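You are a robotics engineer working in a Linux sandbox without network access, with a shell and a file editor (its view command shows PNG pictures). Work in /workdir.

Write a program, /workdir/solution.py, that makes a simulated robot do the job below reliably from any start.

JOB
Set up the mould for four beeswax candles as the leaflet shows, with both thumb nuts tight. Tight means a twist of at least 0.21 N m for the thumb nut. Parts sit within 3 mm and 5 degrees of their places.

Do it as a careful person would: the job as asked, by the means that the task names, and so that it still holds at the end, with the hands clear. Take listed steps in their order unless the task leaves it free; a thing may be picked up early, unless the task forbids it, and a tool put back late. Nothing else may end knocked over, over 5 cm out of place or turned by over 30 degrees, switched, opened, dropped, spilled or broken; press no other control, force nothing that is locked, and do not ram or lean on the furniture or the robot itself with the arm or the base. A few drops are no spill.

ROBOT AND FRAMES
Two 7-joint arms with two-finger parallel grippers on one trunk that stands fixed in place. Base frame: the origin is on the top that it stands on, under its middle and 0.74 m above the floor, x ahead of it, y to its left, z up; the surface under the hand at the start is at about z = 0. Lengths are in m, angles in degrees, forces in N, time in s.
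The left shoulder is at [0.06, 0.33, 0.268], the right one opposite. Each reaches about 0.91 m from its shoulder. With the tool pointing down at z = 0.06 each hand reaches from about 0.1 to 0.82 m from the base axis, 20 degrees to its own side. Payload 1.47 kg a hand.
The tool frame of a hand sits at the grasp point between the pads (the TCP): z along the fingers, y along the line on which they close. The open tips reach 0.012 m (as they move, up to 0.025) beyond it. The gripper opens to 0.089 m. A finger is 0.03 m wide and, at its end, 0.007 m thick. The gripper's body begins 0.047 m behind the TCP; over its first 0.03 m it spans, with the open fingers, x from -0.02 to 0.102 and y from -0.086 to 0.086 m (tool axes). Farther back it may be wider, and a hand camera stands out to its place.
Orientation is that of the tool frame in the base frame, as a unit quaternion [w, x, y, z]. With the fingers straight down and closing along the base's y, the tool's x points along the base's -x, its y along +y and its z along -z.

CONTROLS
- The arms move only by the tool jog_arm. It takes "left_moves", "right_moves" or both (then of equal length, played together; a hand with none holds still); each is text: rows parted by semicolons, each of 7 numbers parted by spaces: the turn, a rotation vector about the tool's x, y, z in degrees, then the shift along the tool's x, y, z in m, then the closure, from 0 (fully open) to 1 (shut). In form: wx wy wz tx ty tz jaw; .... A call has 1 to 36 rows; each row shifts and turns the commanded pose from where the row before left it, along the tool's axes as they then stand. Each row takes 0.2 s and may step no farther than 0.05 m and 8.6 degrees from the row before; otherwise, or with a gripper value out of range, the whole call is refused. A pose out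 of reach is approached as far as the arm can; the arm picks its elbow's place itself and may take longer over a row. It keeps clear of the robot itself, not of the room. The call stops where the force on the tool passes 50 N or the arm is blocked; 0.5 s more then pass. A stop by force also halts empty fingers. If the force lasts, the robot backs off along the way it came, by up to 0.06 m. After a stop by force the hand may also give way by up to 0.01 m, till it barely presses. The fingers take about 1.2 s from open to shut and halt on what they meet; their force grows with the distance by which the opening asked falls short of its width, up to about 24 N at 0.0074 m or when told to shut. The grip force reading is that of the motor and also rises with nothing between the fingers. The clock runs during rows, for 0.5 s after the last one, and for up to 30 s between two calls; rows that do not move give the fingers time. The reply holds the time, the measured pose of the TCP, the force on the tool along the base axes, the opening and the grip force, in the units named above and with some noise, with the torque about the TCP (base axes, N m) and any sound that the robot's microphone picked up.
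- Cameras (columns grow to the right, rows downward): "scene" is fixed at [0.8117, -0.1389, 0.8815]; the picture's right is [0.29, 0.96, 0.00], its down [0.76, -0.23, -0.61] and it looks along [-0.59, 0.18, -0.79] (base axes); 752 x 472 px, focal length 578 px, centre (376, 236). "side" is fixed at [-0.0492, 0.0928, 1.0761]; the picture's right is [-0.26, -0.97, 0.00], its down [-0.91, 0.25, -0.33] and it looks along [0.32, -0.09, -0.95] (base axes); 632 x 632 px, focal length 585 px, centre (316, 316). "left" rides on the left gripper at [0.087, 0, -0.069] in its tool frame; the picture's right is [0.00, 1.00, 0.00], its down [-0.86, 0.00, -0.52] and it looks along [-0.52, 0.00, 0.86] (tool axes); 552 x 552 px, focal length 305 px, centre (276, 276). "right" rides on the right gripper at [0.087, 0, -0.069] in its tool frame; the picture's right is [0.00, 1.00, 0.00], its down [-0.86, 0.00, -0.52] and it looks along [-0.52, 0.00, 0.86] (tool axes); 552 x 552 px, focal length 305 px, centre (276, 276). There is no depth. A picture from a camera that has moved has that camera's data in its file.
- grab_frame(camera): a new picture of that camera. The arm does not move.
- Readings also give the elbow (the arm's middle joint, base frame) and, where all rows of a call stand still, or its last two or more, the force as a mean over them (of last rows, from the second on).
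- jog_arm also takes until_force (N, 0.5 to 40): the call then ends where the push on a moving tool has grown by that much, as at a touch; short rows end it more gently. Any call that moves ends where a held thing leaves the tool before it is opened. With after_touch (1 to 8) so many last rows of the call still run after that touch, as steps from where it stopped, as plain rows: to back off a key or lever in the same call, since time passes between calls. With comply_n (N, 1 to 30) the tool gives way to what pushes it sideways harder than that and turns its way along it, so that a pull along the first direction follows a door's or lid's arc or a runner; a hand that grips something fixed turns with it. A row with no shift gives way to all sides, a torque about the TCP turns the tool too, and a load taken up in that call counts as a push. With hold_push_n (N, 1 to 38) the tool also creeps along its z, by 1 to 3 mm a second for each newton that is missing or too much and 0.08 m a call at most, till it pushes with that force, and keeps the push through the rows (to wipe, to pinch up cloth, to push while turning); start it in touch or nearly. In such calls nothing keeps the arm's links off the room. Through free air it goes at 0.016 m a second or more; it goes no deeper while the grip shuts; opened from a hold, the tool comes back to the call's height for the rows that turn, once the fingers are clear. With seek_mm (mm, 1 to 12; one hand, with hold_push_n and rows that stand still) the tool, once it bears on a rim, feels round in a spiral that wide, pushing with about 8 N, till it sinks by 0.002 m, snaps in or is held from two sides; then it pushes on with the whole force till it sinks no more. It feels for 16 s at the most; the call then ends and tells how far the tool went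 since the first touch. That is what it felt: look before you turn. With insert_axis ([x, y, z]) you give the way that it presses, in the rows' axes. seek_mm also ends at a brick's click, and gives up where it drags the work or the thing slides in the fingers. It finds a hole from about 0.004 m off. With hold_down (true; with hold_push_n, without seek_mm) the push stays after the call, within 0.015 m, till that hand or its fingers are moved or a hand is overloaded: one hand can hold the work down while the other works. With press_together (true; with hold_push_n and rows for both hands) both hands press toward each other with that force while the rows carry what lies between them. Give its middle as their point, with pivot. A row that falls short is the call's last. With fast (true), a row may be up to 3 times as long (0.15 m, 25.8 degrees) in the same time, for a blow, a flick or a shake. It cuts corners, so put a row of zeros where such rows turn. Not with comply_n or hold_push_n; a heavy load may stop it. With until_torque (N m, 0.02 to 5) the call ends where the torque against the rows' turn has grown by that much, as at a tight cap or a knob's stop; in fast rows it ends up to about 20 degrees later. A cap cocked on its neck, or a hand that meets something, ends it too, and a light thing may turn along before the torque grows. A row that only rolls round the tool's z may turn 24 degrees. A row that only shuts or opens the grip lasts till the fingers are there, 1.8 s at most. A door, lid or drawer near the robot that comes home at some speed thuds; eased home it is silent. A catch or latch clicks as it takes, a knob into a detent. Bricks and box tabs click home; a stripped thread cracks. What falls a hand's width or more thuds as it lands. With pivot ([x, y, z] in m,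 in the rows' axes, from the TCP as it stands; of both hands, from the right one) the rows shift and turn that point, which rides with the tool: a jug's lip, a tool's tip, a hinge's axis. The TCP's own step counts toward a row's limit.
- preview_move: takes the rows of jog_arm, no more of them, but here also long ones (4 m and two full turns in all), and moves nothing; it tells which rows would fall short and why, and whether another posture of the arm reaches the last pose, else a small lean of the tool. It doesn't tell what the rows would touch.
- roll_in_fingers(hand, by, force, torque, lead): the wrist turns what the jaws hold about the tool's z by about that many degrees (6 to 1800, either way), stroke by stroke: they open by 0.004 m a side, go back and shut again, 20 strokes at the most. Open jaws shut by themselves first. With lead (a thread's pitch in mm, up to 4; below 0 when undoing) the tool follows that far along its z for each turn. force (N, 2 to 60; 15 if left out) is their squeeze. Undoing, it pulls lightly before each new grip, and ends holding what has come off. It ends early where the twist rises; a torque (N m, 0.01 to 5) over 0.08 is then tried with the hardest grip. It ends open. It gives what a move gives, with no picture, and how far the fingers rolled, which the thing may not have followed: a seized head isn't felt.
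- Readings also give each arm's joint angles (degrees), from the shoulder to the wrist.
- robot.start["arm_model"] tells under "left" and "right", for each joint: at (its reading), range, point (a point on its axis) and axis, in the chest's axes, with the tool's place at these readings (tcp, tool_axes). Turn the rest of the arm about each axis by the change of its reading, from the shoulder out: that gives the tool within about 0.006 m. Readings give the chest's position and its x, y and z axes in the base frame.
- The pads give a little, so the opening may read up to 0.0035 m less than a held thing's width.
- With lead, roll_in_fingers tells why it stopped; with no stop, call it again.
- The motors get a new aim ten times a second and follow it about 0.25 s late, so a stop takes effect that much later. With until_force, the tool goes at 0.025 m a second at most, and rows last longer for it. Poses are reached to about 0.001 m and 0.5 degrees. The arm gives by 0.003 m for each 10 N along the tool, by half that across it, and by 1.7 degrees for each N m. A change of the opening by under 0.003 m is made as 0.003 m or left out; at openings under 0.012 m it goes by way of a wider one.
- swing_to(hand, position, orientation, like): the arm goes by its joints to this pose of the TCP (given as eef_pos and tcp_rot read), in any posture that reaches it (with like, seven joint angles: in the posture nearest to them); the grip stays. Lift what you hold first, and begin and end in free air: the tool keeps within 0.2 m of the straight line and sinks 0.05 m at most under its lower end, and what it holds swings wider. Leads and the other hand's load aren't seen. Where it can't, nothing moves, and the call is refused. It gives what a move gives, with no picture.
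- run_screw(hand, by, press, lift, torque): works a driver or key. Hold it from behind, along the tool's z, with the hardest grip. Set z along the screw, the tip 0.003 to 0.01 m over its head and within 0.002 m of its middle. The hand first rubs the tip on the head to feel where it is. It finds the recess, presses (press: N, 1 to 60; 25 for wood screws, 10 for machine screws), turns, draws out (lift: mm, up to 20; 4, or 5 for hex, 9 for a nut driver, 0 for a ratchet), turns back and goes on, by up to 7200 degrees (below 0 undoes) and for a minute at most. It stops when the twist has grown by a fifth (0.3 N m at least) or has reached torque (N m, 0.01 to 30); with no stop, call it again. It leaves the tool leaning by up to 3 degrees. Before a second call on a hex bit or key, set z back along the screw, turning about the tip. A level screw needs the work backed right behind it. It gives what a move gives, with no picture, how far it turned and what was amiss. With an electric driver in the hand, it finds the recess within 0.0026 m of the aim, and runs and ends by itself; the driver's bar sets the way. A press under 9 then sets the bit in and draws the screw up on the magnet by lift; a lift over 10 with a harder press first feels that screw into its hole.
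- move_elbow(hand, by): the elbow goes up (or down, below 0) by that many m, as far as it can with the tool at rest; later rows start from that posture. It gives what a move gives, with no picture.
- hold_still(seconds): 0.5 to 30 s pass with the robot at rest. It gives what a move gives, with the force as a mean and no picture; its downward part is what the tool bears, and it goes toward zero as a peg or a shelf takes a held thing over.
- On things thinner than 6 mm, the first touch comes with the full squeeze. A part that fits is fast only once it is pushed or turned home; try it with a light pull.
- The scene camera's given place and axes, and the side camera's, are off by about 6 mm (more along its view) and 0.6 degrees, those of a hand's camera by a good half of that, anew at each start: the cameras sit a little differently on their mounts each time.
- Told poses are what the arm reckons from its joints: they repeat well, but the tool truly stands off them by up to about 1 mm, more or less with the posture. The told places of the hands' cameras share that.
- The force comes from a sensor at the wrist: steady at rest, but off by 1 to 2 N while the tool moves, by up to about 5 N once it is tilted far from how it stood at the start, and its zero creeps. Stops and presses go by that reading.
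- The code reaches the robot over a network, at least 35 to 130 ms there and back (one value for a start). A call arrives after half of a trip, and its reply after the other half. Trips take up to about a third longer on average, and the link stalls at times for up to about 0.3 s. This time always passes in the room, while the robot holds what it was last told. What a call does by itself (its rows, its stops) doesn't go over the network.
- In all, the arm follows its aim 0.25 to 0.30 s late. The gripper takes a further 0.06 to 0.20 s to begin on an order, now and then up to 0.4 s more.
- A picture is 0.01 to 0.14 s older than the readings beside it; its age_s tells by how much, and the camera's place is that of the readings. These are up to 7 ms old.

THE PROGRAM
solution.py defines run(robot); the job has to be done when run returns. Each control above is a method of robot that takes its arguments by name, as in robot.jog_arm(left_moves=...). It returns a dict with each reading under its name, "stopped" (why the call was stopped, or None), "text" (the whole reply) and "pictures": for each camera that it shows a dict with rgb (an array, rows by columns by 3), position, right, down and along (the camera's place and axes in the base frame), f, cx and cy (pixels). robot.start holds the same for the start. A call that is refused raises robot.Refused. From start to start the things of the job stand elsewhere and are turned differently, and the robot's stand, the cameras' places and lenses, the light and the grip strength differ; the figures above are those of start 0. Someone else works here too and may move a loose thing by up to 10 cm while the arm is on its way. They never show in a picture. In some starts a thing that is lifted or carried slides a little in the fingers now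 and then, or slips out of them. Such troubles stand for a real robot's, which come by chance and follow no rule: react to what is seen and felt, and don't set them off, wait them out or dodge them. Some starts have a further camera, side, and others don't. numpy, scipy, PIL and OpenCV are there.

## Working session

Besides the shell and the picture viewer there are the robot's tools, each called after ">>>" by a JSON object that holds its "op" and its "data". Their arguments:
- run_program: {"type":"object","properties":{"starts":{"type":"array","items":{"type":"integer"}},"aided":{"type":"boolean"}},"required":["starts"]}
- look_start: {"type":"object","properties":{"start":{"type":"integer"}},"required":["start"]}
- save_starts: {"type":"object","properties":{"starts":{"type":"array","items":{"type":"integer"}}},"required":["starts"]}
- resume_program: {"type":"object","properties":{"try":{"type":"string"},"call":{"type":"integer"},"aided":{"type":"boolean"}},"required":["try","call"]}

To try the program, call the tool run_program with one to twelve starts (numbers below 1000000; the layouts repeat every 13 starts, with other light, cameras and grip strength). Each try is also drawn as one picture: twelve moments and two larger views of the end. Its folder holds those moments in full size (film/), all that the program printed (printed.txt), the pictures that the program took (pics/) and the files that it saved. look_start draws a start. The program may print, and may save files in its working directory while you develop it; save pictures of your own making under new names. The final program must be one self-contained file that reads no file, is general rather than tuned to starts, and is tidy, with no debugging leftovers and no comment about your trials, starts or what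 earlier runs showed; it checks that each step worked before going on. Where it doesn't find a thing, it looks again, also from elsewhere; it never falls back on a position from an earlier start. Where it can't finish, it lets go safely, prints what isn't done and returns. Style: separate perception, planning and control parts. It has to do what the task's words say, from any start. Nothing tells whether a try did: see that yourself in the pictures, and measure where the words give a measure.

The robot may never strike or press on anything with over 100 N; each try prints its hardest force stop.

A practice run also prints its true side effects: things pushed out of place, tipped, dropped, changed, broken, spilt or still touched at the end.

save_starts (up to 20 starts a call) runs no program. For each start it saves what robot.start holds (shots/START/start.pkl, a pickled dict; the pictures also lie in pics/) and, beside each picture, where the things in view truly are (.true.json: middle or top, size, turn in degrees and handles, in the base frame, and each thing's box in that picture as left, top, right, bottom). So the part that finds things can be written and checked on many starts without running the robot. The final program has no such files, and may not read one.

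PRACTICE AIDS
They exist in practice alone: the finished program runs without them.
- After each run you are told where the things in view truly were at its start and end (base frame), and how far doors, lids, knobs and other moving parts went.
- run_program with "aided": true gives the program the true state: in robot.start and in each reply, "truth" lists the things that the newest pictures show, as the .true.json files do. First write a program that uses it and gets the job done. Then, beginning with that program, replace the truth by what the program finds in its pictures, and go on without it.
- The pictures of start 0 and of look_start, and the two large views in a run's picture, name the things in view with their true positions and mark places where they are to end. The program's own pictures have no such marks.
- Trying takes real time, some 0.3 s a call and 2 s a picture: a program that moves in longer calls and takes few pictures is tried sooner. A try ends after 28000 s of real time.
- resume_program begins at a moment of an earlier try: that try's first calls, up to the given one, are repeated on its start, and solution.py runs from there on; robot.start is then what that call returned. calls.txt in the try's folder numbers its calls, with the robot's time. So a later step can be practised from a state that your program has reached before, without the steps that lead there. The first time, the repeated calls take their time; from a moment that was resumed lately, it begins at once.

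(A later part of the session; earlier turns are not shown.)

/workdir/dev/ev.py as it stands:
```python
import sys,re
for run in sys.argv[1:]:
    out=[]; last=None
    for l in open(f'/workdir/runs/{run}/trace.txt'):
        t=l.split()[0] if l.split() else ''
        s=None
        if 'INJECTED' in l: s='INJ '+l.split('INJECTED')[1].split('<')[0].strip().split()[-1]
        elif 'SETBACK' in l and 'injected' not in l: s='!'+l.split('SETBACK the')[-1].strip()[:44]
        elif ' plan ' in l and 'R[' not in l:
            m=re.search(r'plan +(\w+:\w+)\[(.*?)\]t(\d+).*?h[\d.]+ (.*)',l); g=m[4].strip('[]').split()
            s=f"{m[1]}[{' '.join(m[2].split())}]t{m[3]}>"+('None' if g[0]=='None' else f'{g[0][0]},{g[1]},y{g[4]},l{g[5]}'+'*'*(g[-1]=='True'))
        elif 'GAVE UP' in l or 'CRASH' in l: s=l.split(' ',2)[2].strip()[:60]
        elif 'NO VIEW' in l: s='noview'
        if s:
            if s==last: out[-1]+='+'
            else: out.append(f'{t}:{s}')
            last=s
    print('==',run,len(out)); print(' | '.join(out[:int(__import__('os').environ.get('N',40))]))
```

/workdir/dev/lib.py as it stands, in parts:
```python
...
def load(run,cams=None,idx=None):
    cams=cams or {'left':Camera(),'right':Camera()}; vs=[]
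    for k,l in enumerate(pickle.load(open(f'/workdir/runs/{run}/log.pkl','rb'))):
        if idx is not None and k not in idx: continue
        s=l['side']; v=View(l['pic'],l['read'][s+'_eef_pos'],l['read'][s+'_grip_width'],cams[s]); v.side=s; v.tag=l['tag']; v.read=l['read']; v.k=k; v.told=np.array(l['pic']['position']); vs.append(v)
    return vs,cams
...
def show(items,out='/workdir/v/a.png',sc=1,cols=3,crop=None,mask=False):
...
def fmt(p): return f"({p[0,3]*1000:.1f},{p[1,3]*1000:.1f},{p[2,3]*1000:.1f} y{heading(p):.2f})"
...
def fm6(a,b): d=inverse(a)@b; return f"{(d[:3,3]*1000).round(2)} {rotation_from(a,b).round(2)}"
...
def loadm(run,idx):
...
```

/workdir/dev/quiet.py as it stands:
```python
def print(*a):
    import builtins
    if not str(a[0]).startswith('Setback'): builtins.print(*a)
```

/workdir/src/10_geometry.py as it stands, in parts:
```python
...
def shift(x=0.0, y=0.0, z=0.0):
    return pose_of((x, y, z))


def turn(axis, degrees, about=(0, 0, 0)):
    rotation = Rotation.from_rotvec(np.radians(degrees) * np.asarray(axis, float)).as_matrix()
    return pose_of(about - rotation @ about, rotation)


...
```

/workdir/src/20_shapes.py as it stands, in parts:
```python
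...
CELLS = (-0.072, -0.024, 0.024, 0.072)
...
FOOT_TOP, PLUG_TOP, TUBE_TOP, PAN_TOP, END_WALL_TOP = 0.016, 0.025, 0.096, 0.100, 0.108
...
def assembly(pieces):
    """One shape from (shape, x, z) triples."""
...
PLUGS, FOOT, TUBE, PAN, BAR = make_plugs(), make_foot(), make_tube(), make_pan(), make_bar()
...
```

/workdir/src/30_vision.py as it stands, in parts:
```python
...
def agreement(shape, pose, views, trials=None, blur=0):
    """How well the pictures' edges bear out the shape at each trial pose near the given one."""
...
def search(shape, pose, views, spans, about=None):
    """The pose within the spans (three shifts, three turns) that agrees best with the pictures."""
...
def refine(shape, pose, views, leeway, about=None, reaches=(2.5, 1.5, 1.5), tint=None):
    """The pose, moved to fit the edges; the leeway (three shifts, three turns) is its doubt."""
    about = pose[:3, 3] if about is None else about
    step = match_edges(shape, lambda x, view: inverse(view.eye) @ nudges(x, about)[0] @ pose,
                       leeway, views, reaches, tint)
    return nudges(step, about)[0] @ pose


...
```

```bash
cd /workdir && cat src/20_shapes.py src/30_vision.py; cat dev/see.py dev/lib.py dev/t.sh
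```

```text
# ======================================================================================
# The parts. Each has its origin under its middle, z up and x along its length.
# ======================================================================================
CELLS = (-0.072, -0.024, 0.024, 0.072)
STUDS = (-0.114, 0.114)
FOOT_TOP, PLUG_TOP, TUBE_TOP, PAN_TOP, END_WALL_TOP = 0.016, 0.025, 0.096, 0.100, 0.108
THREAD_START, NUT_TOP, BAR_TOP, STUD_TOP = 0.1078, 0.1143, 0.1243, 0.126
BOARD_TOP, RAIL_TOP = 0.008, 0.016
NUT_PITCH, PIN_SHAFT = 0.00125, 0.0965


class Shape:
    """A part's edges with the faces that meet in each, and patches that show its hue; all in mm.

    A hue is (log red/green, log green/blue).
    """

    def __init__(self, name, hue=None, patches=((0, 0, 0),)):
        self.name, self.hue, self.patches = name, hue, np.array(patches, float) * MM
        self.rows, self.barrels, self.blocks = [], [], []

    def _add(self, points, tangents, face_a, face_b, outline_only):
        parts = np.broadcast_arrays(points * MM, tangents, face_a, face_b)
        self.rows.append(np.column_stack([*parts, np.full(len(points), outline_only)]))
        return self

    def line(self, a, b, face_a, face_b, outline_only=False):
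        a, b = np.array(a, float), np.array(b, float)
        count = max(2, int(np.linalg.norm(b - a) / 5))
        along = (np.arange(count)[:, None] + 0.5) / count
        return self._add(a + along * (b - a), unit(b - a), face_a, face_b, outline_only)

    def ring(self, x, z, radius, slopes, outline_only=False):
        """A level circle between two faces whose normals rise by the given angles."""
        angles = np.linspace(0, 2 * np.pi, int(np.clip(radius * 2.5, 16, 40)), endpoint=False)
        outward = np.column_stack([np.cos(angles), np.sin(angles), 0 * angles])
        faces = [outward * np.cos(slope) + Z * np.sin(slope) for slope in np.radians(slopes)]
        return self._add(outward * radius + (x, 0, z), np.cross(Z, outward), *faces, outline_only)

    def hole(self, x, bottom, top, radius):
        return self.ring(x, top, radius, (90, 90)).ring(x, bottom, radius, (-90, -90))

    def barrel(self, x, bottom, top, radius):
        self.barrels.append(np.array([x, bottom, top, radius]) * MM)
        return self

    def disc(self, bottom, top, radius):
        self.ring(0, top, radius, (0, 90)).ring(0, bottom, radius, (0, -90))
        return self.barrel(0, bottom, top, radius)

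    def block(self, low, high, outline_only=False):
        corners = np.array([low, high], float)
        self.blocks.append(corners * MM)
        for k in range(3):
            i, j = (k + 1) % 3, (k + 2) % 3
            for side_i, side_j in np.ndindex(2, 2):
                ends = corners.copy()
                ends[:, i], ends[:, j] = corners[side_i, i], corners[side_j, j]
                if ends[1, k] - ends[0, k] > 7:
                    faces = np.eye(3)[[i, j]] * [[2 * side_i - 1], [2 * side_j - 1]]
                    self.line(*ends, *faces, outline_only)
        return self

    def edges(self, eye):
        """Points, tangents and outward directions of the edges seen from the eye."""
        rows = np.vstack(self.rows)
        sight = unit(eye - rows[:, :3])
        facing = [(rows[:, k:k + 3] * sight).sum(1) > 0.03 for k in (6, 9)]
        rows = rows[np.where(rows[:, 12], facing[0] ^ facing[1], facing[0] | facing[1])]
        found = [np.column_stack([rows[:, :6], rows[:, 6:9] + rows[:, 9:12]])]
        for x, bottom, top, radius in self.barrels:
            away = np.hypot(eye[0] - x, eye[1])
            if away < 1.3 * radius:
                continue
            count = max(2, int((top - bottom) / 0.004))
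            heights = bottom + (np.arange(count) + 0.5) / count * (top - bottom)
            for side in (-1, 1):
                angle = np.arctan2(eye[1], eye[0] - x) + side * np.arccos(radius / away)
                outward = np.array([np.cos(angle), np.sin(angle), 0])
                points = x * X + radius * outward + heights[:, None] * Z
                found.append(np.column_stack(np.broadcast_arrays(points, Z, outward)))
        found = np.vstack(found)
        found = found[~self._hidden(found[:, :3], eye)]
        return found[:, :3], found[:, 3:6], found[:, 6:9]

    @property
    def middle(self):
        corners = self.corners()
        return (corners.min(0) + corners.max(0)) / 2

    def corners(self):
        """Points that span the part."""
        return np.vstack([rows[:, :3] for rows in self.rows])

    def skin(self):
        """Points on the part's edges and round its barrels."""
        rings = [(x + radius * np.cos(angle), radius * np.sin(angle), z) for x, bottom, top, radius in self.barrels
                 for z in np.arange(bottom, top, 0.005) for angle in np.arange(0, 2 * np.pi, 0.005 / radius)]
        return np.vstack([self.corners(), np.reshape(rings, (-1, 3))])

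    def gap(self, points):
        """How far the nearest of the points stays from the part; below 0 inside it."""
        beyond = [np.maximum(low - points, points - high) for low, high in self.blocks]
        beyond += [np.column_stack([np.hypot(points[:, 0] - x, points[:, 1]) - radius,
                                    np.maximum(bottom - points[:, 2], points[:, 2] - top)])
                   for x, bottom, top, radius in self.barrels]
        return min((np.linalg.norm(np.maximum(b, 0), axis=1) + np.minimum(b.max(1), 0)).min() for b in beyond)

    def _hidden(self, points, eye):
        rays = unit(eye - points) + 1e-9
        hidden = np.zeros(len(points), bool)
        for low, high in self.blocks:
            near, far = (low + 0.1 * MM - points) / rays, (high - 0.1 * MM - points) / rays
            enters, leaves = np.minimum(near, far).max(1), np.maximum(near, far).min(1)
            hidden |= leaves > np.maximum(enters, 0)
        for x, bottom, top, radius in self.barrels:
            with np.errstate(invalid='ignore'):
                offsets, level = points[:, :2] - (x, 0), (rays[:, :2] ** 2).sum(1)
                middle = -(offsets * rays[:, :2]).sum(1) / level
                half = np.sqrt(middle ** 2 - ((offsets ** 2).sum(1) - (0.97 * radius) ** 2) / level)
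                ends = (np.array([[bottom + 0.1 * MM], [top - 0.1 * MM]]) - points[:, 2]) / rays[:, 2]
                enters = np.maximum(np.maximum(middle - half, ends.min(0)), 0)
                hidden |= np.minimum(middle + half, ends.max(0)) > enters
        return hidden


def spots(xs, ys, z):
    return [(x, y, z) for x in xs for y in ys]


def make_plugs():
    shape = Shape('plugs', (0.8, 0.15), spots(np.array(CELLS) / MM, (-8, 0, 8), 25))
    for x in np.array(CELLS) / MM:
        shape.ring(x, 16, 16.4, (0, -90), True).barrel(x, 16, 21.6, 16.4)
        shape.ring(x, 21.6, 16.4, (0, 37), True).ring(x, 25.1, 13.8, (37, 90), True)
    return shape


def make_foot():
    shape = Shape('mould foot', (-0.19, 0.16), spots(range(-120, 121, 15), (-33, 33), 16))
    return shape.block((-130, -40, 0), (130, 40, 16), True)


def make_tube(hue=None):
    """A tube is grey where it mirrors the room, but takes on the hue of what it stands on."""
    shape = Shape('tube', hue, [(0, 0, z) for z in (12, 26, 40, 54, 68)])
    return shape.disc(0, 80, 20).hole(0, 0, 80, 16.6)


def make_pan():
    shape = Shape('pouring pan', (0.72, 0.78), spots(range(-120, 121, 15), (-19, 19), 4))
    shape.block((-129, -27, 0), (129, 27, 4))
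    for x in CELLS + STUDS:
        shape.hole(x / MM, 0, 4, 15 if x in CELLS else 4.5)
    for side in (-1, 1):
        shape.block((-98, side * 25.75 - 1.25, 4), (98, side * 25.75 + 1.25, 17))
        shape.block((side * 96.75 - 1.25, -24.5, 4), (side * 96.75 + 1.25, 24.5, 12))
    return shape


def make_nut_disc():
    shape = Shape('thumb nut', (0.33, 0.7), spots((-7, 7), (-7, 0, 7), 9) + spots((0,), (-9, 9), 9))
    return shape.disc(4, 14, 13.4)


def make_collar(shape):
    return shape.ring(0, 0, 7, (0, -90)).barrel(0, 0, 4, 7)


def make_bar():
    shape = Shape('wick bar', (0.22, 0.32), spots(range(-96, 97, 16), (-5, 5), 10))
    shape.block((-129, -9, 0), (129, 9, 10))
    for x in CELLS + STUDS:
        shape.hole(x / MM, 0, 10, 2.5 if x in CELLS else 4.5)
    return shape


def make_point(shape, top):
    """Adds a pin's point and its shaft up to that height."""
    shape.ring(0, 0, 0.4, (-22, -90), True).ring(0, 2, 1.2, (-10, -34), True).ring(0, 4, 2, (0, -22), True)
    return shape.barrel(0, 4, top, 1.9)


def make_pin_head():
    shape = Shape('wick pin', (0.9, 0.16), spots((-3, 3), (-3, 3), 108) + spots((0,), (0,), 102))
    shape.barrel(0, 96.5, 111, 7.4).ring(0, 96.5, 7.4, (0, -90), True)
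    return shape.ring(0, 111, 7.4, (0, 30)).ring(0, 114, 5.6, (30, 90))


def make_leaflet():
    return Shape('leaflet', (0, 0), spots(range(-200, 201, 20), (8,), 0)).block((-210, 0, -1), (210, 328, 0), True)


def assembly(pieces):
    """One shape from (shape, x, z) triples."""
    whole = Shape('mould')
    for shape, x, z in pieces:
        whole.rows += [rows + np.r_[x, 0, z, [0] * 10] for rows in shape.rows]
        whole.barrels += [barrel + (x, z, z, 0) for barrel in shape.barrels]
        whole.blocks += [block + (x, 0, z) for block in shape.blocks]
    return whole


PLUGS, FOOT, TUBE, PAN, BAR = make_plugs(), make_foot(), make_tube(), make_pan(), make_bar()
NUT_DISC, NUT, NUT_COLLAR = make_nut_disc(), make_collar(make_nut_disc().hole(0, 0, 14, 4.1)), make_collar(Shape('collar'))
PIN_HEAD, PIN, PIN_POINT = make_pin_head(), make_point(make_pin_head(), 96.5), make_point(Shape('pin point'), 20)
GREY_TUBE = make_tube((0.12, 0.1))
PIN_HOLE, LEAFLET = Shape('pin hole').ring(0, 96.5, 2.5, (90, 90)), make_leaflet()
STUD_PAIR = Shape('studs').barrel(-114, 16, 126, 4).barrel(114, 16, 126, 4)
HOLDERS = {PIN: Shape('pin sleeve').barrel(0, -8, 45, 7.5), TUBE: Shape('tube peg').barrel(0, -8, 5, 15)}
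LEAFLET_STAND = Shape('leaflet stand').block((-225, 0, -200), (225, 328, 0))
GROUND = Shape('ground').block((-900, -900, -200), (900, 900, 0))


class Place:
    """Where a part belongs on the foot, and the height at which it first meets what guides it there."""

    def __init__(self, part, x, z, entry):
        self.part, self.x, self.z, self.entry = part, x, z, entry

    def pose(self, foot):
        return foot @ shift(self.x, 0, self.z)


# ======================================================================================
# Perception: pictures, and the fitting of shapes to their edges
# ======================================================================================
CAMERA_AXES = unit(np.array([[0, 1, 0], [-0.856, 0, -0.517], [-0.517, 0, 0.856]])).T
CAMERA_MOUNT = pose_of((0.0867, 0, -0.069), CAMERA_AXES)
GRIPPER_BODY_ROW = 475
RED = np.array([0.7, -0.7, 0], np.float32)


def sample(image, pixels):
    """Bilinear samples at an array of (column, row) pairs that has two leading axes."""
    pixels = np.asarray(pixels, np.float32)
    return cv2.remap(image, pixels[..., 0], pixels[..., 1], cv2.INTER_LINEAR)


def edge_field(image, faint):
    """Edge directions as (cos, sin) of the doubled normal angle; long at clear edges."""
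    image = cv2.GaussianBlur(image, (0, 0), 0.8)
    gx, gy = (cv2.Sobel(image, cv2.CV_32F, *order) / 8 for order in ((1, 0), (0, 1)))
    xx, yy, xy = (gx * gx).sum(2), (gy * gy).sum(2), (gx * gy).sum(2)
    nearby = cv2.GaussianBlur(xx + yy, (0, 0), 2.0)
    return np.dstack([xx - yy, 2 * xy]) / (0.5 * (xx + yy) + 0.5 * nearby + faint ** 2)[..., None]


class View:
    """A picture of a hand's camera, with the hand's pose and the pixels that its fingers leave free."""

    def __init__(self, picture, tcp, opening, camera):
        left, _, right = np.linalg.svd(np.column_stack([picture[k] for k in ('right', 'down', 'along')]))
        self.hand = pose_of(tcp, left @ right @ CAMERA_AXES.T)
        self.camera = camera
        self.focal = float(picture['f'])
        self.centre = np.array([picture['cx'], picture['cy']], np.float32) - 0.5
        self.image = picture['rgb'].astype(np.float32)
        self.tones = np.log(self.image + 12)
        self.free = self._free_pixels(opening)
        self.field = edge_field(self.tones, 0.03) * self.free[..., None]

    def _free_pixels(self, opening):
        free = np.zeros(self.image.shape[:2], np.uint8)
        free[3:GRIPPER_BODY_ROW, 3:-3] = 1
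        inner, tip = opening / 2 - 0.0003, finger_reach(opening) + 0.001
        pad = [(0.015, inner, tip), (0.015, inner + 0.008, tip), (0.015, inner + 0.014, tip - 0.012),
               (0.015, inner, tip - 0.05), (0.015, inner + 0.017, tip - 0.05)]
        link = [(0.016, inner + 0.002, tip - 0.036), (0.016, inner + 0.021, tip - 0.03),
                (0.02, 0.009, -0.047), (0.02, inner / 2 + 0.05, -0.047)]
        for corners in (pad, link):
            for side in (-1, 1):
                points = np.vstack([np.array(corners) * (x, side, 1) for x in (-1, 1)])
                pixels = self.pixels(carried(inverse(self.camera.mount), points))
                cv2.fillConvexPoly(free, cv2.convexHull(np.rint(pixels).astype(np.int32)), 0)
        return free.astype(np.float32)

    @property
    def eye(self):
        return self.hand @ self.camera.mount

    def moved(self, change):
        """The same picture, as if the hand had stood elsewhere by that change."""
        return self._changed(hand=change @ self.hand)

    def without(self, shape, pose):
        """The same picture, leaving out what a shape at that pose hides."""
        hull = cv2.convexHull(np.rint(self.project(carried(pose, shape.corners()))).astype(np.int32))
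        covered = cv2.dilate(cv2.fillConvexPoly(np.zeros_like(self.free), hull, 1), np.ones((7, 7)))
        return self._changed(free=self.free * (1 - covered), field=self.field * (1 - covered)[..., None])

    def blurred(self, pixels):
        return self._changed(field=cv2.GaussianBlur(self.field, (0, 0), pixels)) if pixels else self

    def _changed(self, **fields):
        view = object.__new__(View)
        view.__dict__.update(self.__dict__, **fields)
        return view

    def pixels(self, camera_points):
        return camera_points[..., :2] / np.maximum(camera_points[..., 2:], 0.005) * self.focal + self.centre

    def project(self, points):
        return self.pixels(carried(inverse(self.eye), points))

    def shows(self, pixels):
        return sample(self.free, pixels[None])[0] > 0.99

    def outline(self, shape, pose):
        """The shape's visible edge points in its own frame, their pixels and outward normals."""
        relative = inverse(self.eye) @ pose
        points, tangents, outward = shape.edges(inverse(relative)[:3, 3])
        pixels, ahead, outside = (self.pixels(carried(relative, points + 1e-4 * step))
                                  for step in (0, tangents, outward))
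        normals = unit((ahead - pixels)[:, ::-1] * (1, -1))
        normals *= np.where((normals * (outside - pixels)).sum(1) < 0, -1, 1)[:, None]
        return points, pixels, normals

    def support(self, camera_points, normals):
        """For each row of points, the sum of the edges' strengths across the normals there."""
        found, (nx, ny) = sample(self.field, self.pixels(camera_points)), normals.T
        return found[..., 0] @ (nx * nx - ny * ny) + found[..., 1] @ (2 * nx * ny)

    def nearest_edges(self, pixels, normals, reach, tint=None):
        """Where the picture's edges cross the normals, and which of them were found."""
        steps = np.arange(-reach - 2, reach + 2.01, 0.25)
        lines = pixels[:, None] + steps[:, None] * normals[:, None]
        across = normals[:, None, ::-1] * (0.8, -0.8)
        profiles = sum(sample(self.image, lines + k * across) for k in (-1, 0, 1)) / 3
        slopes = 4 * gaussian_filter1d(profiles, 2.5, axis=1, order=1, mode='nearest')
        slopes = np.linalg.norm(slopes, axis=2) if tint is None else np.maximum(-slopes @ tint, 0)
        peaks = (slopes == maximum_filter(slopes, (1, 3))) & (np.abs(steps) <= reach)
        best = np.clip((peaks * slopes * np.exp(-0.6 * (steps / reach) ** 2)).argmax(1), 1, len(steps) - 2)
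        rows = np.arange(len(pixels))
        before, peak, after = (slopes[rows, best + k] for k in (-1, 0, 1))
        offsets = steps[best] + np.clip((before - after) / np.minimum(before - 2 * peak + after, -1e-6), -2, 2) / 8
        edges = pixels + offsets[:, None] * normals
        return edges, peaks[rows, best] & (peak > 2.5) & self.shows(edges)


class Camera:
    """Where a hand's camera sits in the tool frame."""

    def __init__(self):
        self.mount = CAMERA_MOUNT


def agreement(shape, pose, views, trials=None, blur=0):
    """How well the pictures' edges bear out the shape at each trial pose near the given one."""
    poses = pose[None] if trials is None else trials
    total, count = np.zeros(len(poses)), 0
    for view in views:
        points, pixels, normals = view.outline(shape, pose)
        shown = np.flatnonzero(view.shows(pixels)) if len(points) else []
        if len(shown) < 8:
            continue
        if trials is not None:
            shown = shown[np.linspace(0, len(shown) - 1, min(len(shown), 160)).astype(int)]
        relative = (inverse(view.eye) @ poses).astype(np.float32)
        placed = points[shown].astype(np.float32) @ relative[:, :3, :3].transpose(0, 2, 1) + relative[:, None, :3, 3]
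        total += view.blurred(blur).support(placed, normals[shown])
        count += len(shown)
    scores = total / max(count, 1)
    return scores[0] if trials is None else scores


def search(shape, pose, views, spans, about=None):
    """The pose within the spans (three shifts, three turns) that agrees best with the pictures."""
    about = pose[:3, 3] if about is None else about
    spans, random = np.array(spans, float), np.random.default_rng(0)
    stages = [(1.5, 0.12), (0.8, 0.05), (0, 0.02), (0, 0)]
    if np.count_nonzero(spans) > 3:
        stages = [(3, 0.3), (2.5, 0.2), (2, 0.15), (1.2, 0.08)] + stages[1:]
    steps = random.uniform(-1, 1, (4000, 6)) * spans
    steps[:500] *= np.linspace(0, 0.5, 500)[:, None]
    middle = pose
    for blur, spread in stages:
        trials = nudges(steps, about) @ pose
        order = np.argsort(-agreement(shape, middle, views, trials, blur))[:40]
        best, middle = steps[order], trials[order[0]]
        steps = np.clip(np.repeat(best, 30, 0) + random.normal(size=(1200, 6)) * spans * spread, -spans, spans)
        steps[:40] = best
    return middle


def match_edges(shape, placed, leeway, views, reaches, tint=None):
    """Robust least squares on the edges; placed(x, view) is the shape's pose in the camera's frame."""
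    leeway = np.array(leeway, float)
    x = np.zeros(len(leeway))
    for reach in reaches:
        matches = []
        for view in views:
            points, pixels, normals = view.outline(shape, view.eye @ placed(x * leeway, view))
            if len(points):
                edges, found = view.nearest_edges(pixels, normals, reach, tint)
                matches.append((view, points[found], edges[found], normals[found]))

        def misses(x):
            return np.concatenate([[]] + [
                ((view.pixels(carried(placed(x * leeway, view), points)) - edges) * normals).sum(1)
                for view, points, edges, normals in matches])

        slopes = np.column_stack([(misses(x + 1e-3 * step) - misses(x)) / 1e-3 for step in np.eye(len(x))])
        for _ in range(5):
            errors = misses(x)
            weighted = slopes.T / (1 + (errors / (0.2 * reach)) ** 2)
            x = x - np.linalg.solve(weighted @ slopes + np.eye(len(x)), weighted @ errors + x)
    return x * leeway


def refine(shape, pose, views, leeway, about=None, reaches=(2.5, 1.5, 1.5), tint=None):
    """The pose, moved to fit the edges; the leeway (three shifts, three turns) is its doubt."""
    about = pose[:3, 3] if about is None else about
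    step = match_edges(shape, lambda x, view: inverse(view.eye) @ nudges(x, about)[0] @ pose,
                       leeway, views, reaches, tint)
    return nudges(step, about)[0] @ pose


def calibrate(camera, foot, views):
    """Corrects the camera's mount from views of the plugs from all sides; returns the foot's pose."""
    def placed(x, view):
        return inverse(view.eye @ nudges(x[6:], np.zeros(3))[0]) @ foot @ nudges(x[:6], np.zeros(3))[0]

    leeway = [0.02, 0.02, 0.0002, 0, 0, 5] + [0.005] * 3 + [1] * 3
    x = match_edges(PLUGS, placed, leeway, views, (14, 10, 6, 3, 2, 2), RED)
    camera.mount = camera.mount @ nudges(x[6:], np.zeros(3))[0]
    return foot @ nudges(x[:6], np.zeros(3))[0]

exec(open('/workdir/dev/lib.py').read())
vs=loadm(sys.argv[1],eval(sys.argv[2])); sc=float(sys.argv[3]) if len(sys.argv)>3 else 0.7
show([(v,[]) for v in vs],sc=sc,cols=min(len(vs),int(sys.argv[4]) if len(sys.argv)>4 else 3))
import glob,pickle,json,sys
for _f in sorted(glob.glob('/workdir/src/[1-4]*.py')): exec(compile(open(_f).read(),_f,'exec'))
np.set_printoptions(precision=3,suppress=True,linewidth=200)
def load(run,cams=None,idx=None):
    cams=cams or {'left':Camera(),'right':Camera()}; vs=[]
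    for k,l in enumerate(pickle.load(open(f'/workdir/runs/{run}/log.pkl','rb'))):
        if idx is not None and k not in idx: continue
        s=l['side']; v=View(l['pic'],l['read'][s+'_eef_pos'],l['read'][s+'_grip_width'],cams[s]); v.side=s; v.tag=l['tag']; v.read=l['read']; v.k=k; v.told=np.array(l['pic']['position']); vs.append(v)
    return vs,cams
def truth(s):
    T={}
    for t in json.load(open(f'/workdir/shots/{s}/pics/000_scene.true.json'))['things']:
        T.setdefault(t['name'],[]).append(shift(t['centre'][0],t['centre'][1],t['foot_top_z'][0])@turn(Z,t['yaw']))
    return T
def show(items,out='/workdir/v/a.png',sc=1,cols=3,crop=None,mask=False):
    ims=[]
    for v,sp in items:
        im=v.image[...,::-1].copy()
        if mask: im[v.free<0.5]=im[v.free<0.5]*0.7+(70,0,0)
        im=cv2.resize(np.clip(im,0,255).astype(np.uint8),None,fx=sc,fy=sc,interpolation=cv2.INTER_CUBIC if sc>=1 else cv2.INTER_AREA); al=[]
        for s,p in sp:
            _,px,_=v.outline(s,p)
            if not len(px): continue
            px=px[v.shows(px)]; al.append(px)
            for q in px: cv2.circle(im,tuple(((q+0.5)*sc*4-2).astype(int)),3,(0,255,255),-1,cv2.LINE_AA,2)
        if crop:
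            al=np.concatenate(al) if al and sum(map(len,al)) else np.array([[276,276]])
            c=(np.clip((al.min(0)+al.max(0))/2,crop/2+1,551-crop/2)*sc).astype(int); h=int(crop*sc/2)
            im=im[c[1]-h:c[1]+h,c[0]-h:c[0]+h]
        im=im[::-1,::-1].copy(); cv2.putText(im,f"{getattr(v,'k','')} {getattr(v,'tag','')}",(3,12),0,0.45,(0,255,0),1); ims.append(im)
    while len(ims)%cols: ims.append(ims[0]*0)
    cv2.imwrite(out,np.vstack([np.hstack(ims[i:i+cols]) for i in range(0,len(ims),cols)]))
def fmt(p): return f"({p[0,3]*1000:.1f},{p[1,3]*1000:.1f},{p[2,3]*1000:.1f} y{heading(p):.2f})"
def mnt(c): return np.r_[(inverse(CAMERA_MOUNT)@c.mount)[:3,3]*1000,rotation_from(CAMERA_MOUNT,c.mount)].round(2)
def cams0():
    c={'left':Camera(),'right':Camera()}
    for s,m in(('right',[-1.3,-10.5,-0.3,1.76,3.43,1.04]),('left',[4.0,1.5,-2.1,2.75,-0.63,-6.5])):
        m=np.array(m)/1000; c[s].mount=CAMERA_MOUNT@pose_of(m[3:],Rotation.from_rotvec(m[:3]).as_matrix())
    return c
def fm6(a,b): d=inverse(a)@b; return f"{(d[:3,3]*1000).round(2)} {rotation_from(a,b).round(2)}"
def trace(*a): pass
def describe(t): return f'{t.part.name[-4:]}:{attitude(t)[:3]}{"R"*t.rest.racked}{(t.middle*1000).round().astype(int)}t{angle_between(t.pose[:3,2],Z):.0f}e{t.edges:.2f}h{t.hue:.1f}'
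_L={}
def loadm(run,idx):
    if run not in _L: _L.clear(); _L[run]=pickle.load(open(f'/workdir/runs/{run}/log.pkl','rb'))
    vs=[]
    for k in idx:
        l=_L[run][k]; c=Camera(); c.mount=l['mount']; s=l['side']; p=dict(l['pic'])
        if p['rgb'].ndim<3: p['rgb']=cv2.imdecode(p['rgb'],1)
        v=View(p,l['read'][s+'_eef_pos'],l['read'][s+'_grip_width'],c); v.k=k; v.tag=s; v.held=l['held']; v.read=l['read']; vs.append(v)
    return vs
#!/bin/bash
# compact trace: t.sh RUN [from-pattern] [max lines]
sed -n "/${2:-.}/,\$p" /workdir/runs/$1/trace.txt | grep -v " see \| seated \| down True\| lined up\| entry False\| foot \| mould <\| bar <\| hold \| stock \| miss \|plan.*R\[.*\] *$\| took \|it sank\| nut 1" | cut -c1-170 | head -${3:-40}
```

```bash
cd /workdir && cat > /tmp/a.py <<'E'
exec(open('/workdir/dev/lib.py').read())
vs=loadm('042_start37',[44,45,46])
print([ (v.k,v.hand[:3,3]) for v in vs])
show([(v,[]) for v in vs],sc=1,cols=3)
E
python3 /tmp/a.py; sed -n '/not seen at its place/,$p' runs/042_start37/trace.txt | head -8 | cut -c1-200; grep -h "seated pouring" runs/04[02]*/trace.txt | awk '{print $(NF-1), $NF}' | sort -n | tr '\n' ';'
```

```text
[(44, array([0.216, 0.033, 0.155])), (45, array([0.218, 0.033, 0.173])), (46, array([0.247, 0.033, 0.24 ]))]
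t246 p45 SETBACK the pouring pan is not seen at its place
t254 p47 mould <-1.7 0.7 0.0|0.0 0.0 0.5> 0.31
t254 p47 SETBACK the mould is not where it was
t261 p49 mould <-1.6 0.7 -0.0|0.0 0.0 0.4> 0.31
t261 p49 SETBACK the mould is not where it was
t268 p51 mould <-0.4 1.2 -0.0|0.0 0.0 0.4> 0.3
t268 p51 SETBACK the mould is not where it was
t274 p53 mould <-1.7 0.5 0.0|0.0 0.0 0.5> 0.29
0.11 0;0.15 0;0.17 0;0.17 0;0.19 0;0.59 0.72;0.84 0.72;0.88 0.5;0.91 0.61;0.91 0.72;0.93 0.44;0.94 0.69;0.96 0.64;0.97 0.61;0.98 0.68;0.98 0.71;0.98 0.77;0.99 0.7;0.99 0.76;1 0.65;1 0.66;1.02 0.71;1.02 0.71;
```

View /workdir/v/a.png

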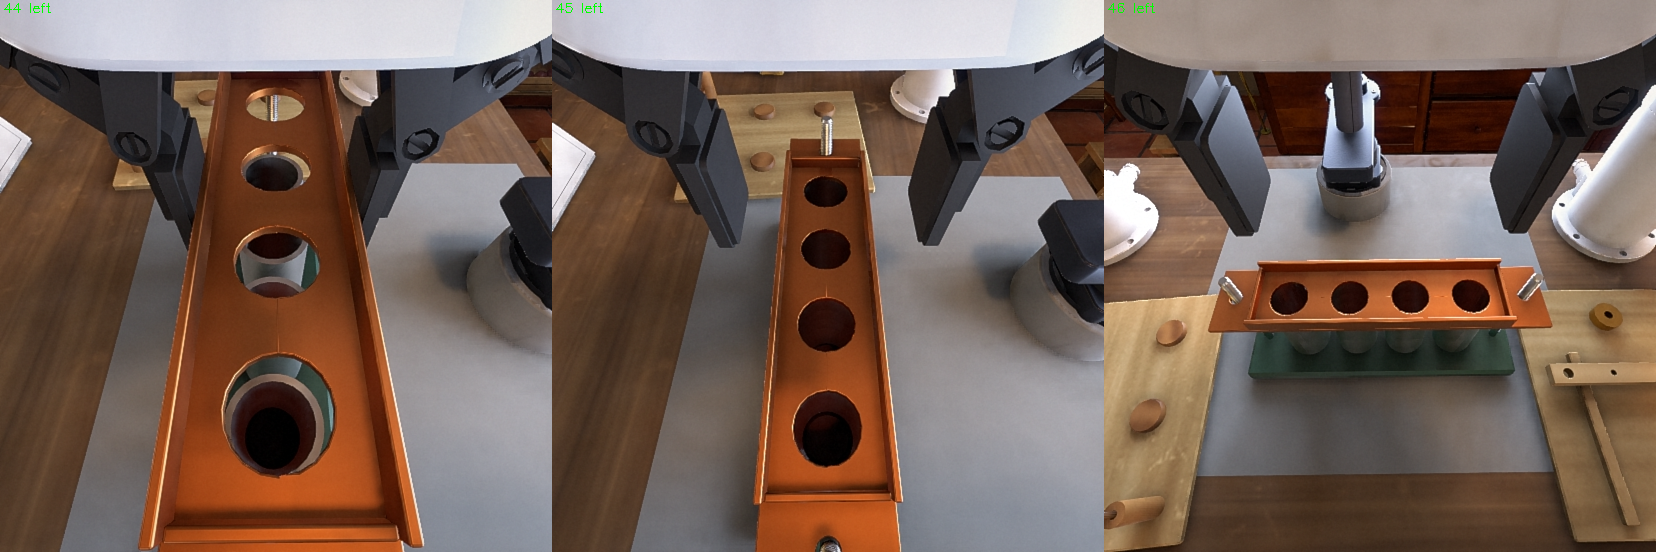

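```bash
cd /workdir && cat > /tmp/a.py <<'E'
exec(open('/workdir/dev/lib.py').read())
import pickle
vs=loadm('042_start37',[45,46,47,48,49])
L=pickle.load(open('runs/042_start37/log.pkl','rb'))
print(L[45].keys())
foot=shift(0.218,0.032,0)@turn(Z,-90)
m=assembly([(FOOT,0,0),(PLUGS,0,0)]+[(TUBE,x,FOOT_TOP) for x in CELLS]+[(PAN,0,TUBE_TOP)])
p=search(m,foot,vs[1:],[.004,.004,0,0,0,5]); p=refine(m,p,vs[1:],[.001,.001,0,0,0,.5]); print(fmt(p),agreement(m,p,vs[1:]))
seat=p@shift(z=TUBE_TOP)
for sel in (vs[:1],vs[1:3],vs):
    q=search(PAN,seat,sel,[.003,.003,.003,3,3,1]); q=refine(PAN,q,sel,[.002]*3+[2]*3); print(fm6(seat,q),agreement(PAN,q,sel),agreement(PAN,seat,sel))
show([(v,[(PAN,q)]) for v in vs[:3]],sc=1,cols=3)
E
python3 /tmp/a.py; cat runs/042_start37/calls.txt | sed -n 215,246p | cut -c1-150
```

```text
dict_keys(['tag', 'side', 'pic', 'mount', 'held', 'part', 'read'])
(218.4,32.3,0.0 y-89.46) 0.8369907571369004
[ 0.6   0.32 -1.59] [-1.51 -0.26 -0.18] 1.0063644508743927 0.8194023139269022
[ 0.05 -0.02 -0.25] [ 1.23  0.1  -0.04] 0.9659033285118148 0.9191083703420894
[ 0.09  0.1  -0.42] [-0.68  0.13 -0.09] 0.9372822202965148 0.9005169855419469
215 313.1 s swing_to
216 313.1 s grab_frame
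217 315.7 s swing_to
218 315.8 s grab_frame
219 319.8 s swing_to
220 319.8 s grab_frame
221 322.4 s swing_to
222 322.5 s grab_frame
223 326.7 s swing_to
224 326.8 s grab_frame
225 329.4 s swing_to
226 329.6 s grab_frame
227 333.9 s swing_to
228 333.9 s grab_frame
229 336.5 s swing_to
230 336.6 s grab_frame
231 341.0 s swing_to
232 341.8 s swing_to
```

View /workdir/v/a.png

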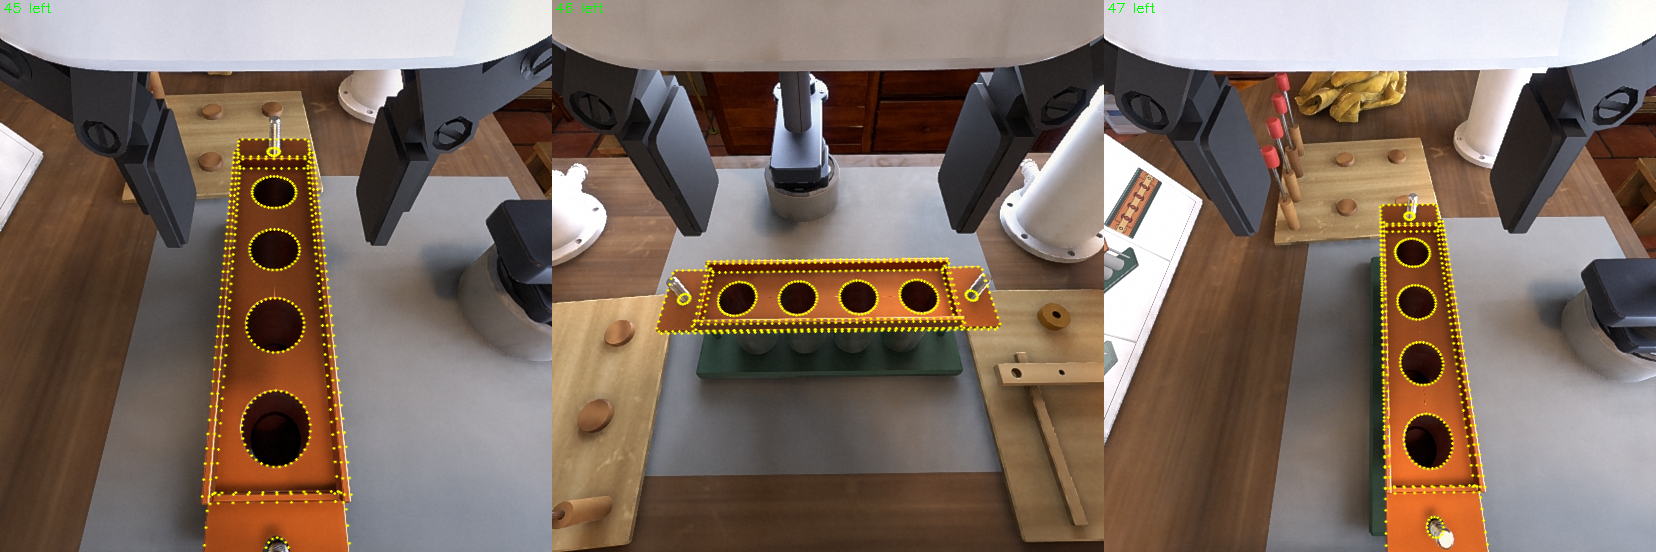

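```bash
cd /workdir && N=14 python3 dev/ev.py $(ls runs | grep ^042) | cut -c1-400; echo; for r in runs/04[02]_*; do echo -n "$(basename $r) "; awk '/ took /{p=$4} /entry True/{c[p]++} END{for(k in c) printf "%s:%d ",k,c[k]; print ""}' $r/trace.txt; done
```

```text
== 042_start32 0

== 042_start33 2
t98:!tube slipped out of the fingers | t144:tube:upr[290 -179 48]t0>r,0.04,y228,l0
== 042_start34 0

== 042_start35 1
t243:!pouring pan did not go in+
== 042_start36 0

== 042_start37 2
t246:!pouring pan is not seen at its place | t254:!mould is not where it was++++++++++++
== 042_start38 0

== 042_start39 0

== 042_start40 12
t238:!thumb nut slipped out of the fingers | t280:nut:fli[204 279 15]t178>l,0.027,y161,l20* | t289:!thumb nut is no longer where it was | t312:nut:fli[228 216 15]t180>l,0.027,y206,l20* | t334:!thumb nut slipped out of the fingers | t374:nut:lyi[472 -160 13]t90>r,0.027,y180,l0 | t420:nut:lyi[364 25 13]t90>l,0.027,y0,l24* | t440:!thumb nut slipped out of the fingers | t441:!left arm fell short of a 
== 042_start41 3
t270:!thumb nut is no longer where it was | t294:noview | t294:nut:upr[219 430 14]t2>l,0.027,y212,l0
== 042_start42 0

== 042_start43 3
t232:!thumb nut is no longer where it was | t254:noview+ | t289:nut:upr[198 204 15]t1>l,0.027,y243,l5

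040_start24 wick:5 pouring:1 
040_start25 wick:1 
040_start26 thumb:1 
040_start28 wick:1 thumb:2 pouring:2 
040_start29 wick:3 thumb:1 
040_start31 wick:7 
042_start32 pouring:2 
042_start33 thumb:1 
042_start34 wick:4 thumb:1 pouring:3 
042_start35 wick:1 pouring:17 
042_start36 thumb:1 
042_start37 pouring:4 
042_start38 wick:1 thumb:2 
042_start39 thumb:1 
042_start40 
042_start41 wick:2 thumb:1 pouring:2 
042_start42 thumb:1 
042_start43 thumb:1 
```

```bash
cd /workdir && grep -h "tighten" runs/042*/trace.txt | awk '{n=NF; printf "%s %s %s | %s %s %s %s\n",$4,$5,$6,$(n-3),$(n-2),$(n-1),$n}' | column -c 200 | head -30; cat src/50_control.py
```

```text
# ======================================================================================
# Control: one arm
# ======================================================================================
FULL_OPENING = 0.089
ROWS_PER_CALL = 36


class Setback(Exception):
    """A step did not work as it should; it may be tried again. It tells where a part got lost, if one did."""

    def __init__(self, reason, lost_at=None):
        super().__init__(reason)
        self.lost_at = lost_at


class OutOfReach(Setback):
    """The arm would not or could not get to a pose."""


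class Unfinished(Exception):
    """A step has failed for good."""


class Arm:
    """Moves one arm. Rows are steps from the commanded pose, which is kept as the aim.

    While it holds a part, grasp tells how that was taken and held is its pose in the tool frame.
    """

    def __init__(self, robot, side):
        self.robot, self.side, self.mirror = robot, side, MIRROR[side]
        self.reply = robot.start
        self.kinematics, self.camera = Kinematics(robot.start, side), Camera()
        self.aim, self.jaw = self.pose, 0.0
        self.grasp = self.held = None

    def _reading(self, name):
        return np.array(self.reply[f'{self.side}_{name}'], float)

    @property
    def pose(self):
        return pose_of(self._reading('eef_pos'), Rotation.from_quat(np.roll(self._reading('tcp_rot'), -1)).as_matrix())

    @property
    def opening(self):
        return float(self._reading('grip_width'))

    @property
    def twist(self):
        """The torque that resists a clockwise turn, seen from above."""
        return self._reading('ft_torque')[2]

    def look(self):
        picture = self.robot.grab_frame(camera=self.side)['pictures'][self.side]
        keep(self, picture)  #DEV
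        return View(picture, self._reading('eef_pos'), self.opening, self.camera)

    def _call(self, control, **arguments):
        """Runs a control. Returns whether it ended early in a way that its arguments asked for."""
        try:
            self.reply = getattr(self.robot, control)(**arguments)
        except self.robot.Refused as refusal:
            raise OutOfReach(f'the {self.side} arm refused a move: {refusal}') from None
        stopped = self.reply['stopped'] or ''
        heard(self, control, arguments)  #DEV
        if stopped:
            self.aim = self.pose
        if self.grasp and ('left the tool' in stopped or self.opening < self.grasp.grip.width - 0.006):
            name, self.grasp, self.aim = self.grasp.part.name, None, self.pose
            raise Setback(f'the {name} slipped out of the fingers', self.pose[:3, 3])
        if stopped and 'asked' not in stopped and 'seek_mm' not in arguments:
            raise Setback(f'the {self.side} arm was stopped: {stopped}')
        return bool(stopped)

    def _rows(self, poses, step):
        rows, start = [], self.aim
        for goal in poses:
            rotation = rotation_from(start, goal)
            count = int(max(distance(start, goal) / step, np.linalg.norm(rotation) / 8, 1) + 0.999)
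            stride = (goal[:3, 3] - start[:3, 3]) / count
            for k in range(count):
                axes = start[:3, :3] @ Rotation.from_rotvec(np.radians(rotation) * k / count).as_matrix()
                rows.append([*rotation / count, *stride @ axes, self.jaw])
            start = goal
        return rows

    def _still(self, count):
        return [[0] * 6 + [self.jaw]] * count

    def _jog(self, rows, **options):
        text = '; '.join(' '.join(f'{value:.6f}' for value in row) for row in rows)
        return self._call('jog_arm', **{f'{self.side}_moves': text}, **options)

    def move(self, *poses, step=0.04, settle=False, **options):
        """Goes straight through the poses. Returns whether an asked-for touch ended the move."""
        rows = self._rows(poses, step) + self._still(2 * settle)
        for first in range(0, len(rows), ROWS_PER_CALL):
            if self._jog(rows[first:first + ROWS_PER_CALL], **options):
                return True
        self.aim = poses[-1]
        miss = distance(self.pose, self.aim)
        if miss > 0.0013 or np.linalg.norm(rotation_from(self.pose, self.aim)) > 0.7:
            trace('miss', ((self.pose - self.aim)[:3, 3] / MM).round(1), rotation_from(self.pose, self.aim).round(1))  #DEV
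            self.aim = self.pose
        if miss > 0.006:
            raise OutOfReach(f'the {self.side} arm fell short of a pose')
        return False

    def allow_for_lag(self):
        """Takes the held part's measured place as the one aimed at, so that the next move makes up the difference."""
        aimed, reached = (self.aim @ self.held)[:3, 3], (self.pose @ self.held)[:3, 3]
        self.aim = shift(*reached) @ turn(Z, hand_yaw(self.pose) - hand_yaw(self.aim)) @ shift(*-aimed) @ self.aim

    def feel(self, pose, force, step=0.004):
        """Goes slowly towards the pose. Returns whether something was touched."""
        return self.move(pose, step=step, until_force=force)

    def swing(self, pose, joints):
        orientation = np.roll(Rotation.from_matrix(pose[:3, :3]).as_quat(), 1)
        self._call('swing_to', hand=self.side, position=pose[:3, 3].tolist(),
                   orientation=orientation.tolist(), like=[float(angle) for angle in joints])
        self.aim = pose

    def flip_wrist(self):
        for joints in FLIP_PATH:
            self.swing(self.kinematics.forward(joints)[0], joints)

    def above_all(self, hand):
        """The pose, raised till the fingers and what they hold clear all the work."""
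        points = hand_points(self.opening)
        if self.grasp:
            points = np.vstack([points, carried(self.held, self.grasp.part.corners())])
        return raised(hand, max(0, CLEAR_HEIGHT - carried(hand, points)[:, 2].min()))

    def _top(self, hand):
        """A pose over this one from which the arm can swing freely, with the joint angles for it."""
        for pose in (hand, hand_down(hand[:3, 3], hand_yaw(hand))):
            top = self.kinematics.swing_point(self.above_all(pose))
            joints, reached = self.kinematics.posture(top)
            if reached:
                break
        return top, joints

    def rise(self):
        """Goes straight up a little, then on to where the arm can swing freely."""
        top, _ = self._top(self.aim)
        if distance(top, self.aim) > 0.002:
            self.move(raised(self.aim, min(0.03, top[2, 3] - self.aim[2, 3])), top)

    def travel(self, hand):
        """Goes over the top of all the work to the pose."""
        self.rise()
        top, joints = self._top(hand)
        try:
            self.swing(top, joints)
        except OutOfReach:
            for yaw in (hand_yaw(self.aim), hand_yaw(top)):
                detour = hand_down((0.38, 0.2 * self.mirror, 0.3), yaw)
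                trace('DETOUR', detour)  #DEV
                self.swing(detour, self.kinematics.posture(detour)[0])
            self.swing(top, joints)
        if not np.allclose(top, hand, atol=1e-4):
            self.move(hand, settle=True)

    def open_to(self, opening):
        self.grasp, self.jaw = None, 1 - opening / FULL_OPENING
        self._jog(self._still(1))

    def shut(self):
        self.jaw = 1.0
        self._jog(self._still(1))

    def resting_twist(self):
        """The mean of a few readings of the twist, with the hand at rest."""
        twists = []
        for _ in range(3):
            self._jog(self._still(1))
            twists.append(self.twist)
        return np.mean(twists)

    def roll(self, degrees, **options):
        """Turns the hand about its own axis, clockwise seen from above. Returns whether a torque ended it."""
        count = int(abs(degrees) / 22.5 + 0.999) or 1
        goal = self.aim @ turn(Z, degrees)
        resisted = self._jog([[0, 0, degrees / count, 0, 0, 0, self.jaw]] * count, **options)
        self.aim = self.pose if resisted else goal
        return resisted

    def seek_hole(self, force, radius):
        """Presses down and feels round till the held part sinks in."""
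        self._jog(self._still(3), hold_push_n=force, seek_mm=radius / MM, insert_axis=(-self.aim[2, :3]).tolist())
        self.aim = self.posebash: column: command not found
```

```bash
cd /workdir && sed -n '/CK 4 4/,/CK 5/p' runs/042_start35/trace.txt | grep -v "hold\|lined" | cut -c1-120; grep -h " foot " runs/042_start3[457]/trace.txt | cut -c1-150; grep "hold" runs/042_start35/trace.txt | sed -n 9,14p
```

```text
t193 p35 CK 4 4
t193 p35 plan  pan:uprR[338 333  24]t0e0.95h0.9 [left 0.054 -0.005 0 180 0 0 False]
t201 p36 see <-0.0 0.9 0.0|0.0 0.0 0.2> 0.8 0.87 0.8
t204 p37 see <0.1 0.1 0.0|0.0 0.0 -0.1> 0.75 0.85 0.71
t206 p37 took pouring pan left <337.0 332.8 33.1|120.3 133.8 0.4> 54.1 27.9
t210 p38 mould <-0.5 -0.6 0.0|0.0 0.0 0.4> 1
t217 p40 entry True <0.3 -0.4 -1.6|-0.1 0.1 0.1>
t222 p41 entry True <0.1 -0.3 -0.5|0.1 -0.3 0.1>
t226 p42 entry True <-0.7 -0.1 -3.7|-0.1 0.3 0.1>
t232 p44 entry True <-0.3 -0.2 -0.9|0.0 -0.3 0.1>
t236 p45 entry True <-1.5 -0.0 -3.4|0.2 0.2 -0.5>
t242 p47 entry True <-0.6 0.2 -1.2|-0.1 0.4 0.2>
t243 p47 SETBACK the pouring pan did not go in
t245 p48 mould <0.1 0.6 0.0|0.0 0.0 0.4> 0.98
t251 p49 entry True <-0.5 0.5 -0.6|0.1 -0.1 0.1>
t255 p50 entry True <-0.7 -0.2 -1.3|-0.0 -0.0 0.2>
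t260 p51 entry True <-0.1 0.4 -3.9|-0.1 0.1 -0.4>
t266 p53 entry True <-0.3 0.8 -0.9|-0.1 0.3 0.1>
t271 p55 entry True <-0.5 -0.0 -1.0|0.1 0.0 -0.1>
t277 p57 entry True <0.2 -0.8 -0.1|-0.0 0.0 -0.1>
t278 p57 SETBACK the pouring pan did not go in
t280 p58 mould <-0.0 -0.3 0.0|0.0 0.0 -0.2> 0.96
t286 p59 entry True <-0.3 -0.1 -0.9|-0.2 -0.0 0.1>
t290 p60 entry True <-0.8 -0.4 -1.3|0.3 0.1 0.2>
t295 p61 entry True <-0.2 -1.0 0.4|-0.3 -0.2 0.2>
t299 p62 entry True <-0.3 0.2 -1.4|-0.2 0.0 -0.2>
t302 p63 miss [ 0.6  1.3 -0.1] [-0.3  0.3  0.4]
t303 p63 entry True <-0.7 -0.1 -0.8|0.2 -0.0 -0.1>
t304 p63 miss [-0.6  1.3 -0.4] [0. 0. 0.]
t308 p64 entry False <0.0 -0.4 -6.1|0.1 0.2 -0.1>
t310 p64 down True -0.8 [ 0.3  0.2 -1.7]
t312 p65 seated pouring pan <0.1 -0.3 -1.2|0.0 0.0 0.2> 0.98 0.77
t312 p65 CK 5 5
t37 p5 foot left <216.7 24.2 0.0|0.0 0.0 -89.1> [1.22 1.21 1.22 1.22 1.17]
t71 p13 foot right <215.6 25.5 -0.0|0.0 0.0 -89.2> [1.13 1.14 1.18 1.16 1.14]
t35 p5 foot left <229.6 23.3 -0.0|0.0 0.0 -80.6> [1.18 1.2 1.18 1.2 1.18]
t67 p13 foot right <229.6 22.9 -0.0|0.0 0.0 -80.8> [1.17 1.17 1.2 1.19 1.16]
t36 p5 foot left <217.2 33.2 -0.0|0.0 0.0 -89.6> [1.2 1.22 1.22 1.21 1.19]
t69 p13 foot right <216.9 33.1 0.0|0.0 0.0 -89.8> [1.15 1.16 1.16 1.17 1.13]
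t210 p38 hold <-0.0 0.4 0.1|0.3 0.0 -0.4> 0.58
t213 p39 hold <-2.6 0.1 -3.3|-0.1 1.6 -0.1> 0.72
t214 p40 hold <-0.1 -0.0 -0.0|-0.1 -0.1 0.1> 0.74
t218 p41 hold <-0.1 0.0 0.2|0.1 0.4 -0.1> 0.74
t223 p42 hold <-0.1 -0.1 -0.1|0.1 0.4 0.0> 0.72
t227 p43 hold <0.0 0.1 0.1|0.0 0.0 -0.0> 0.72
```

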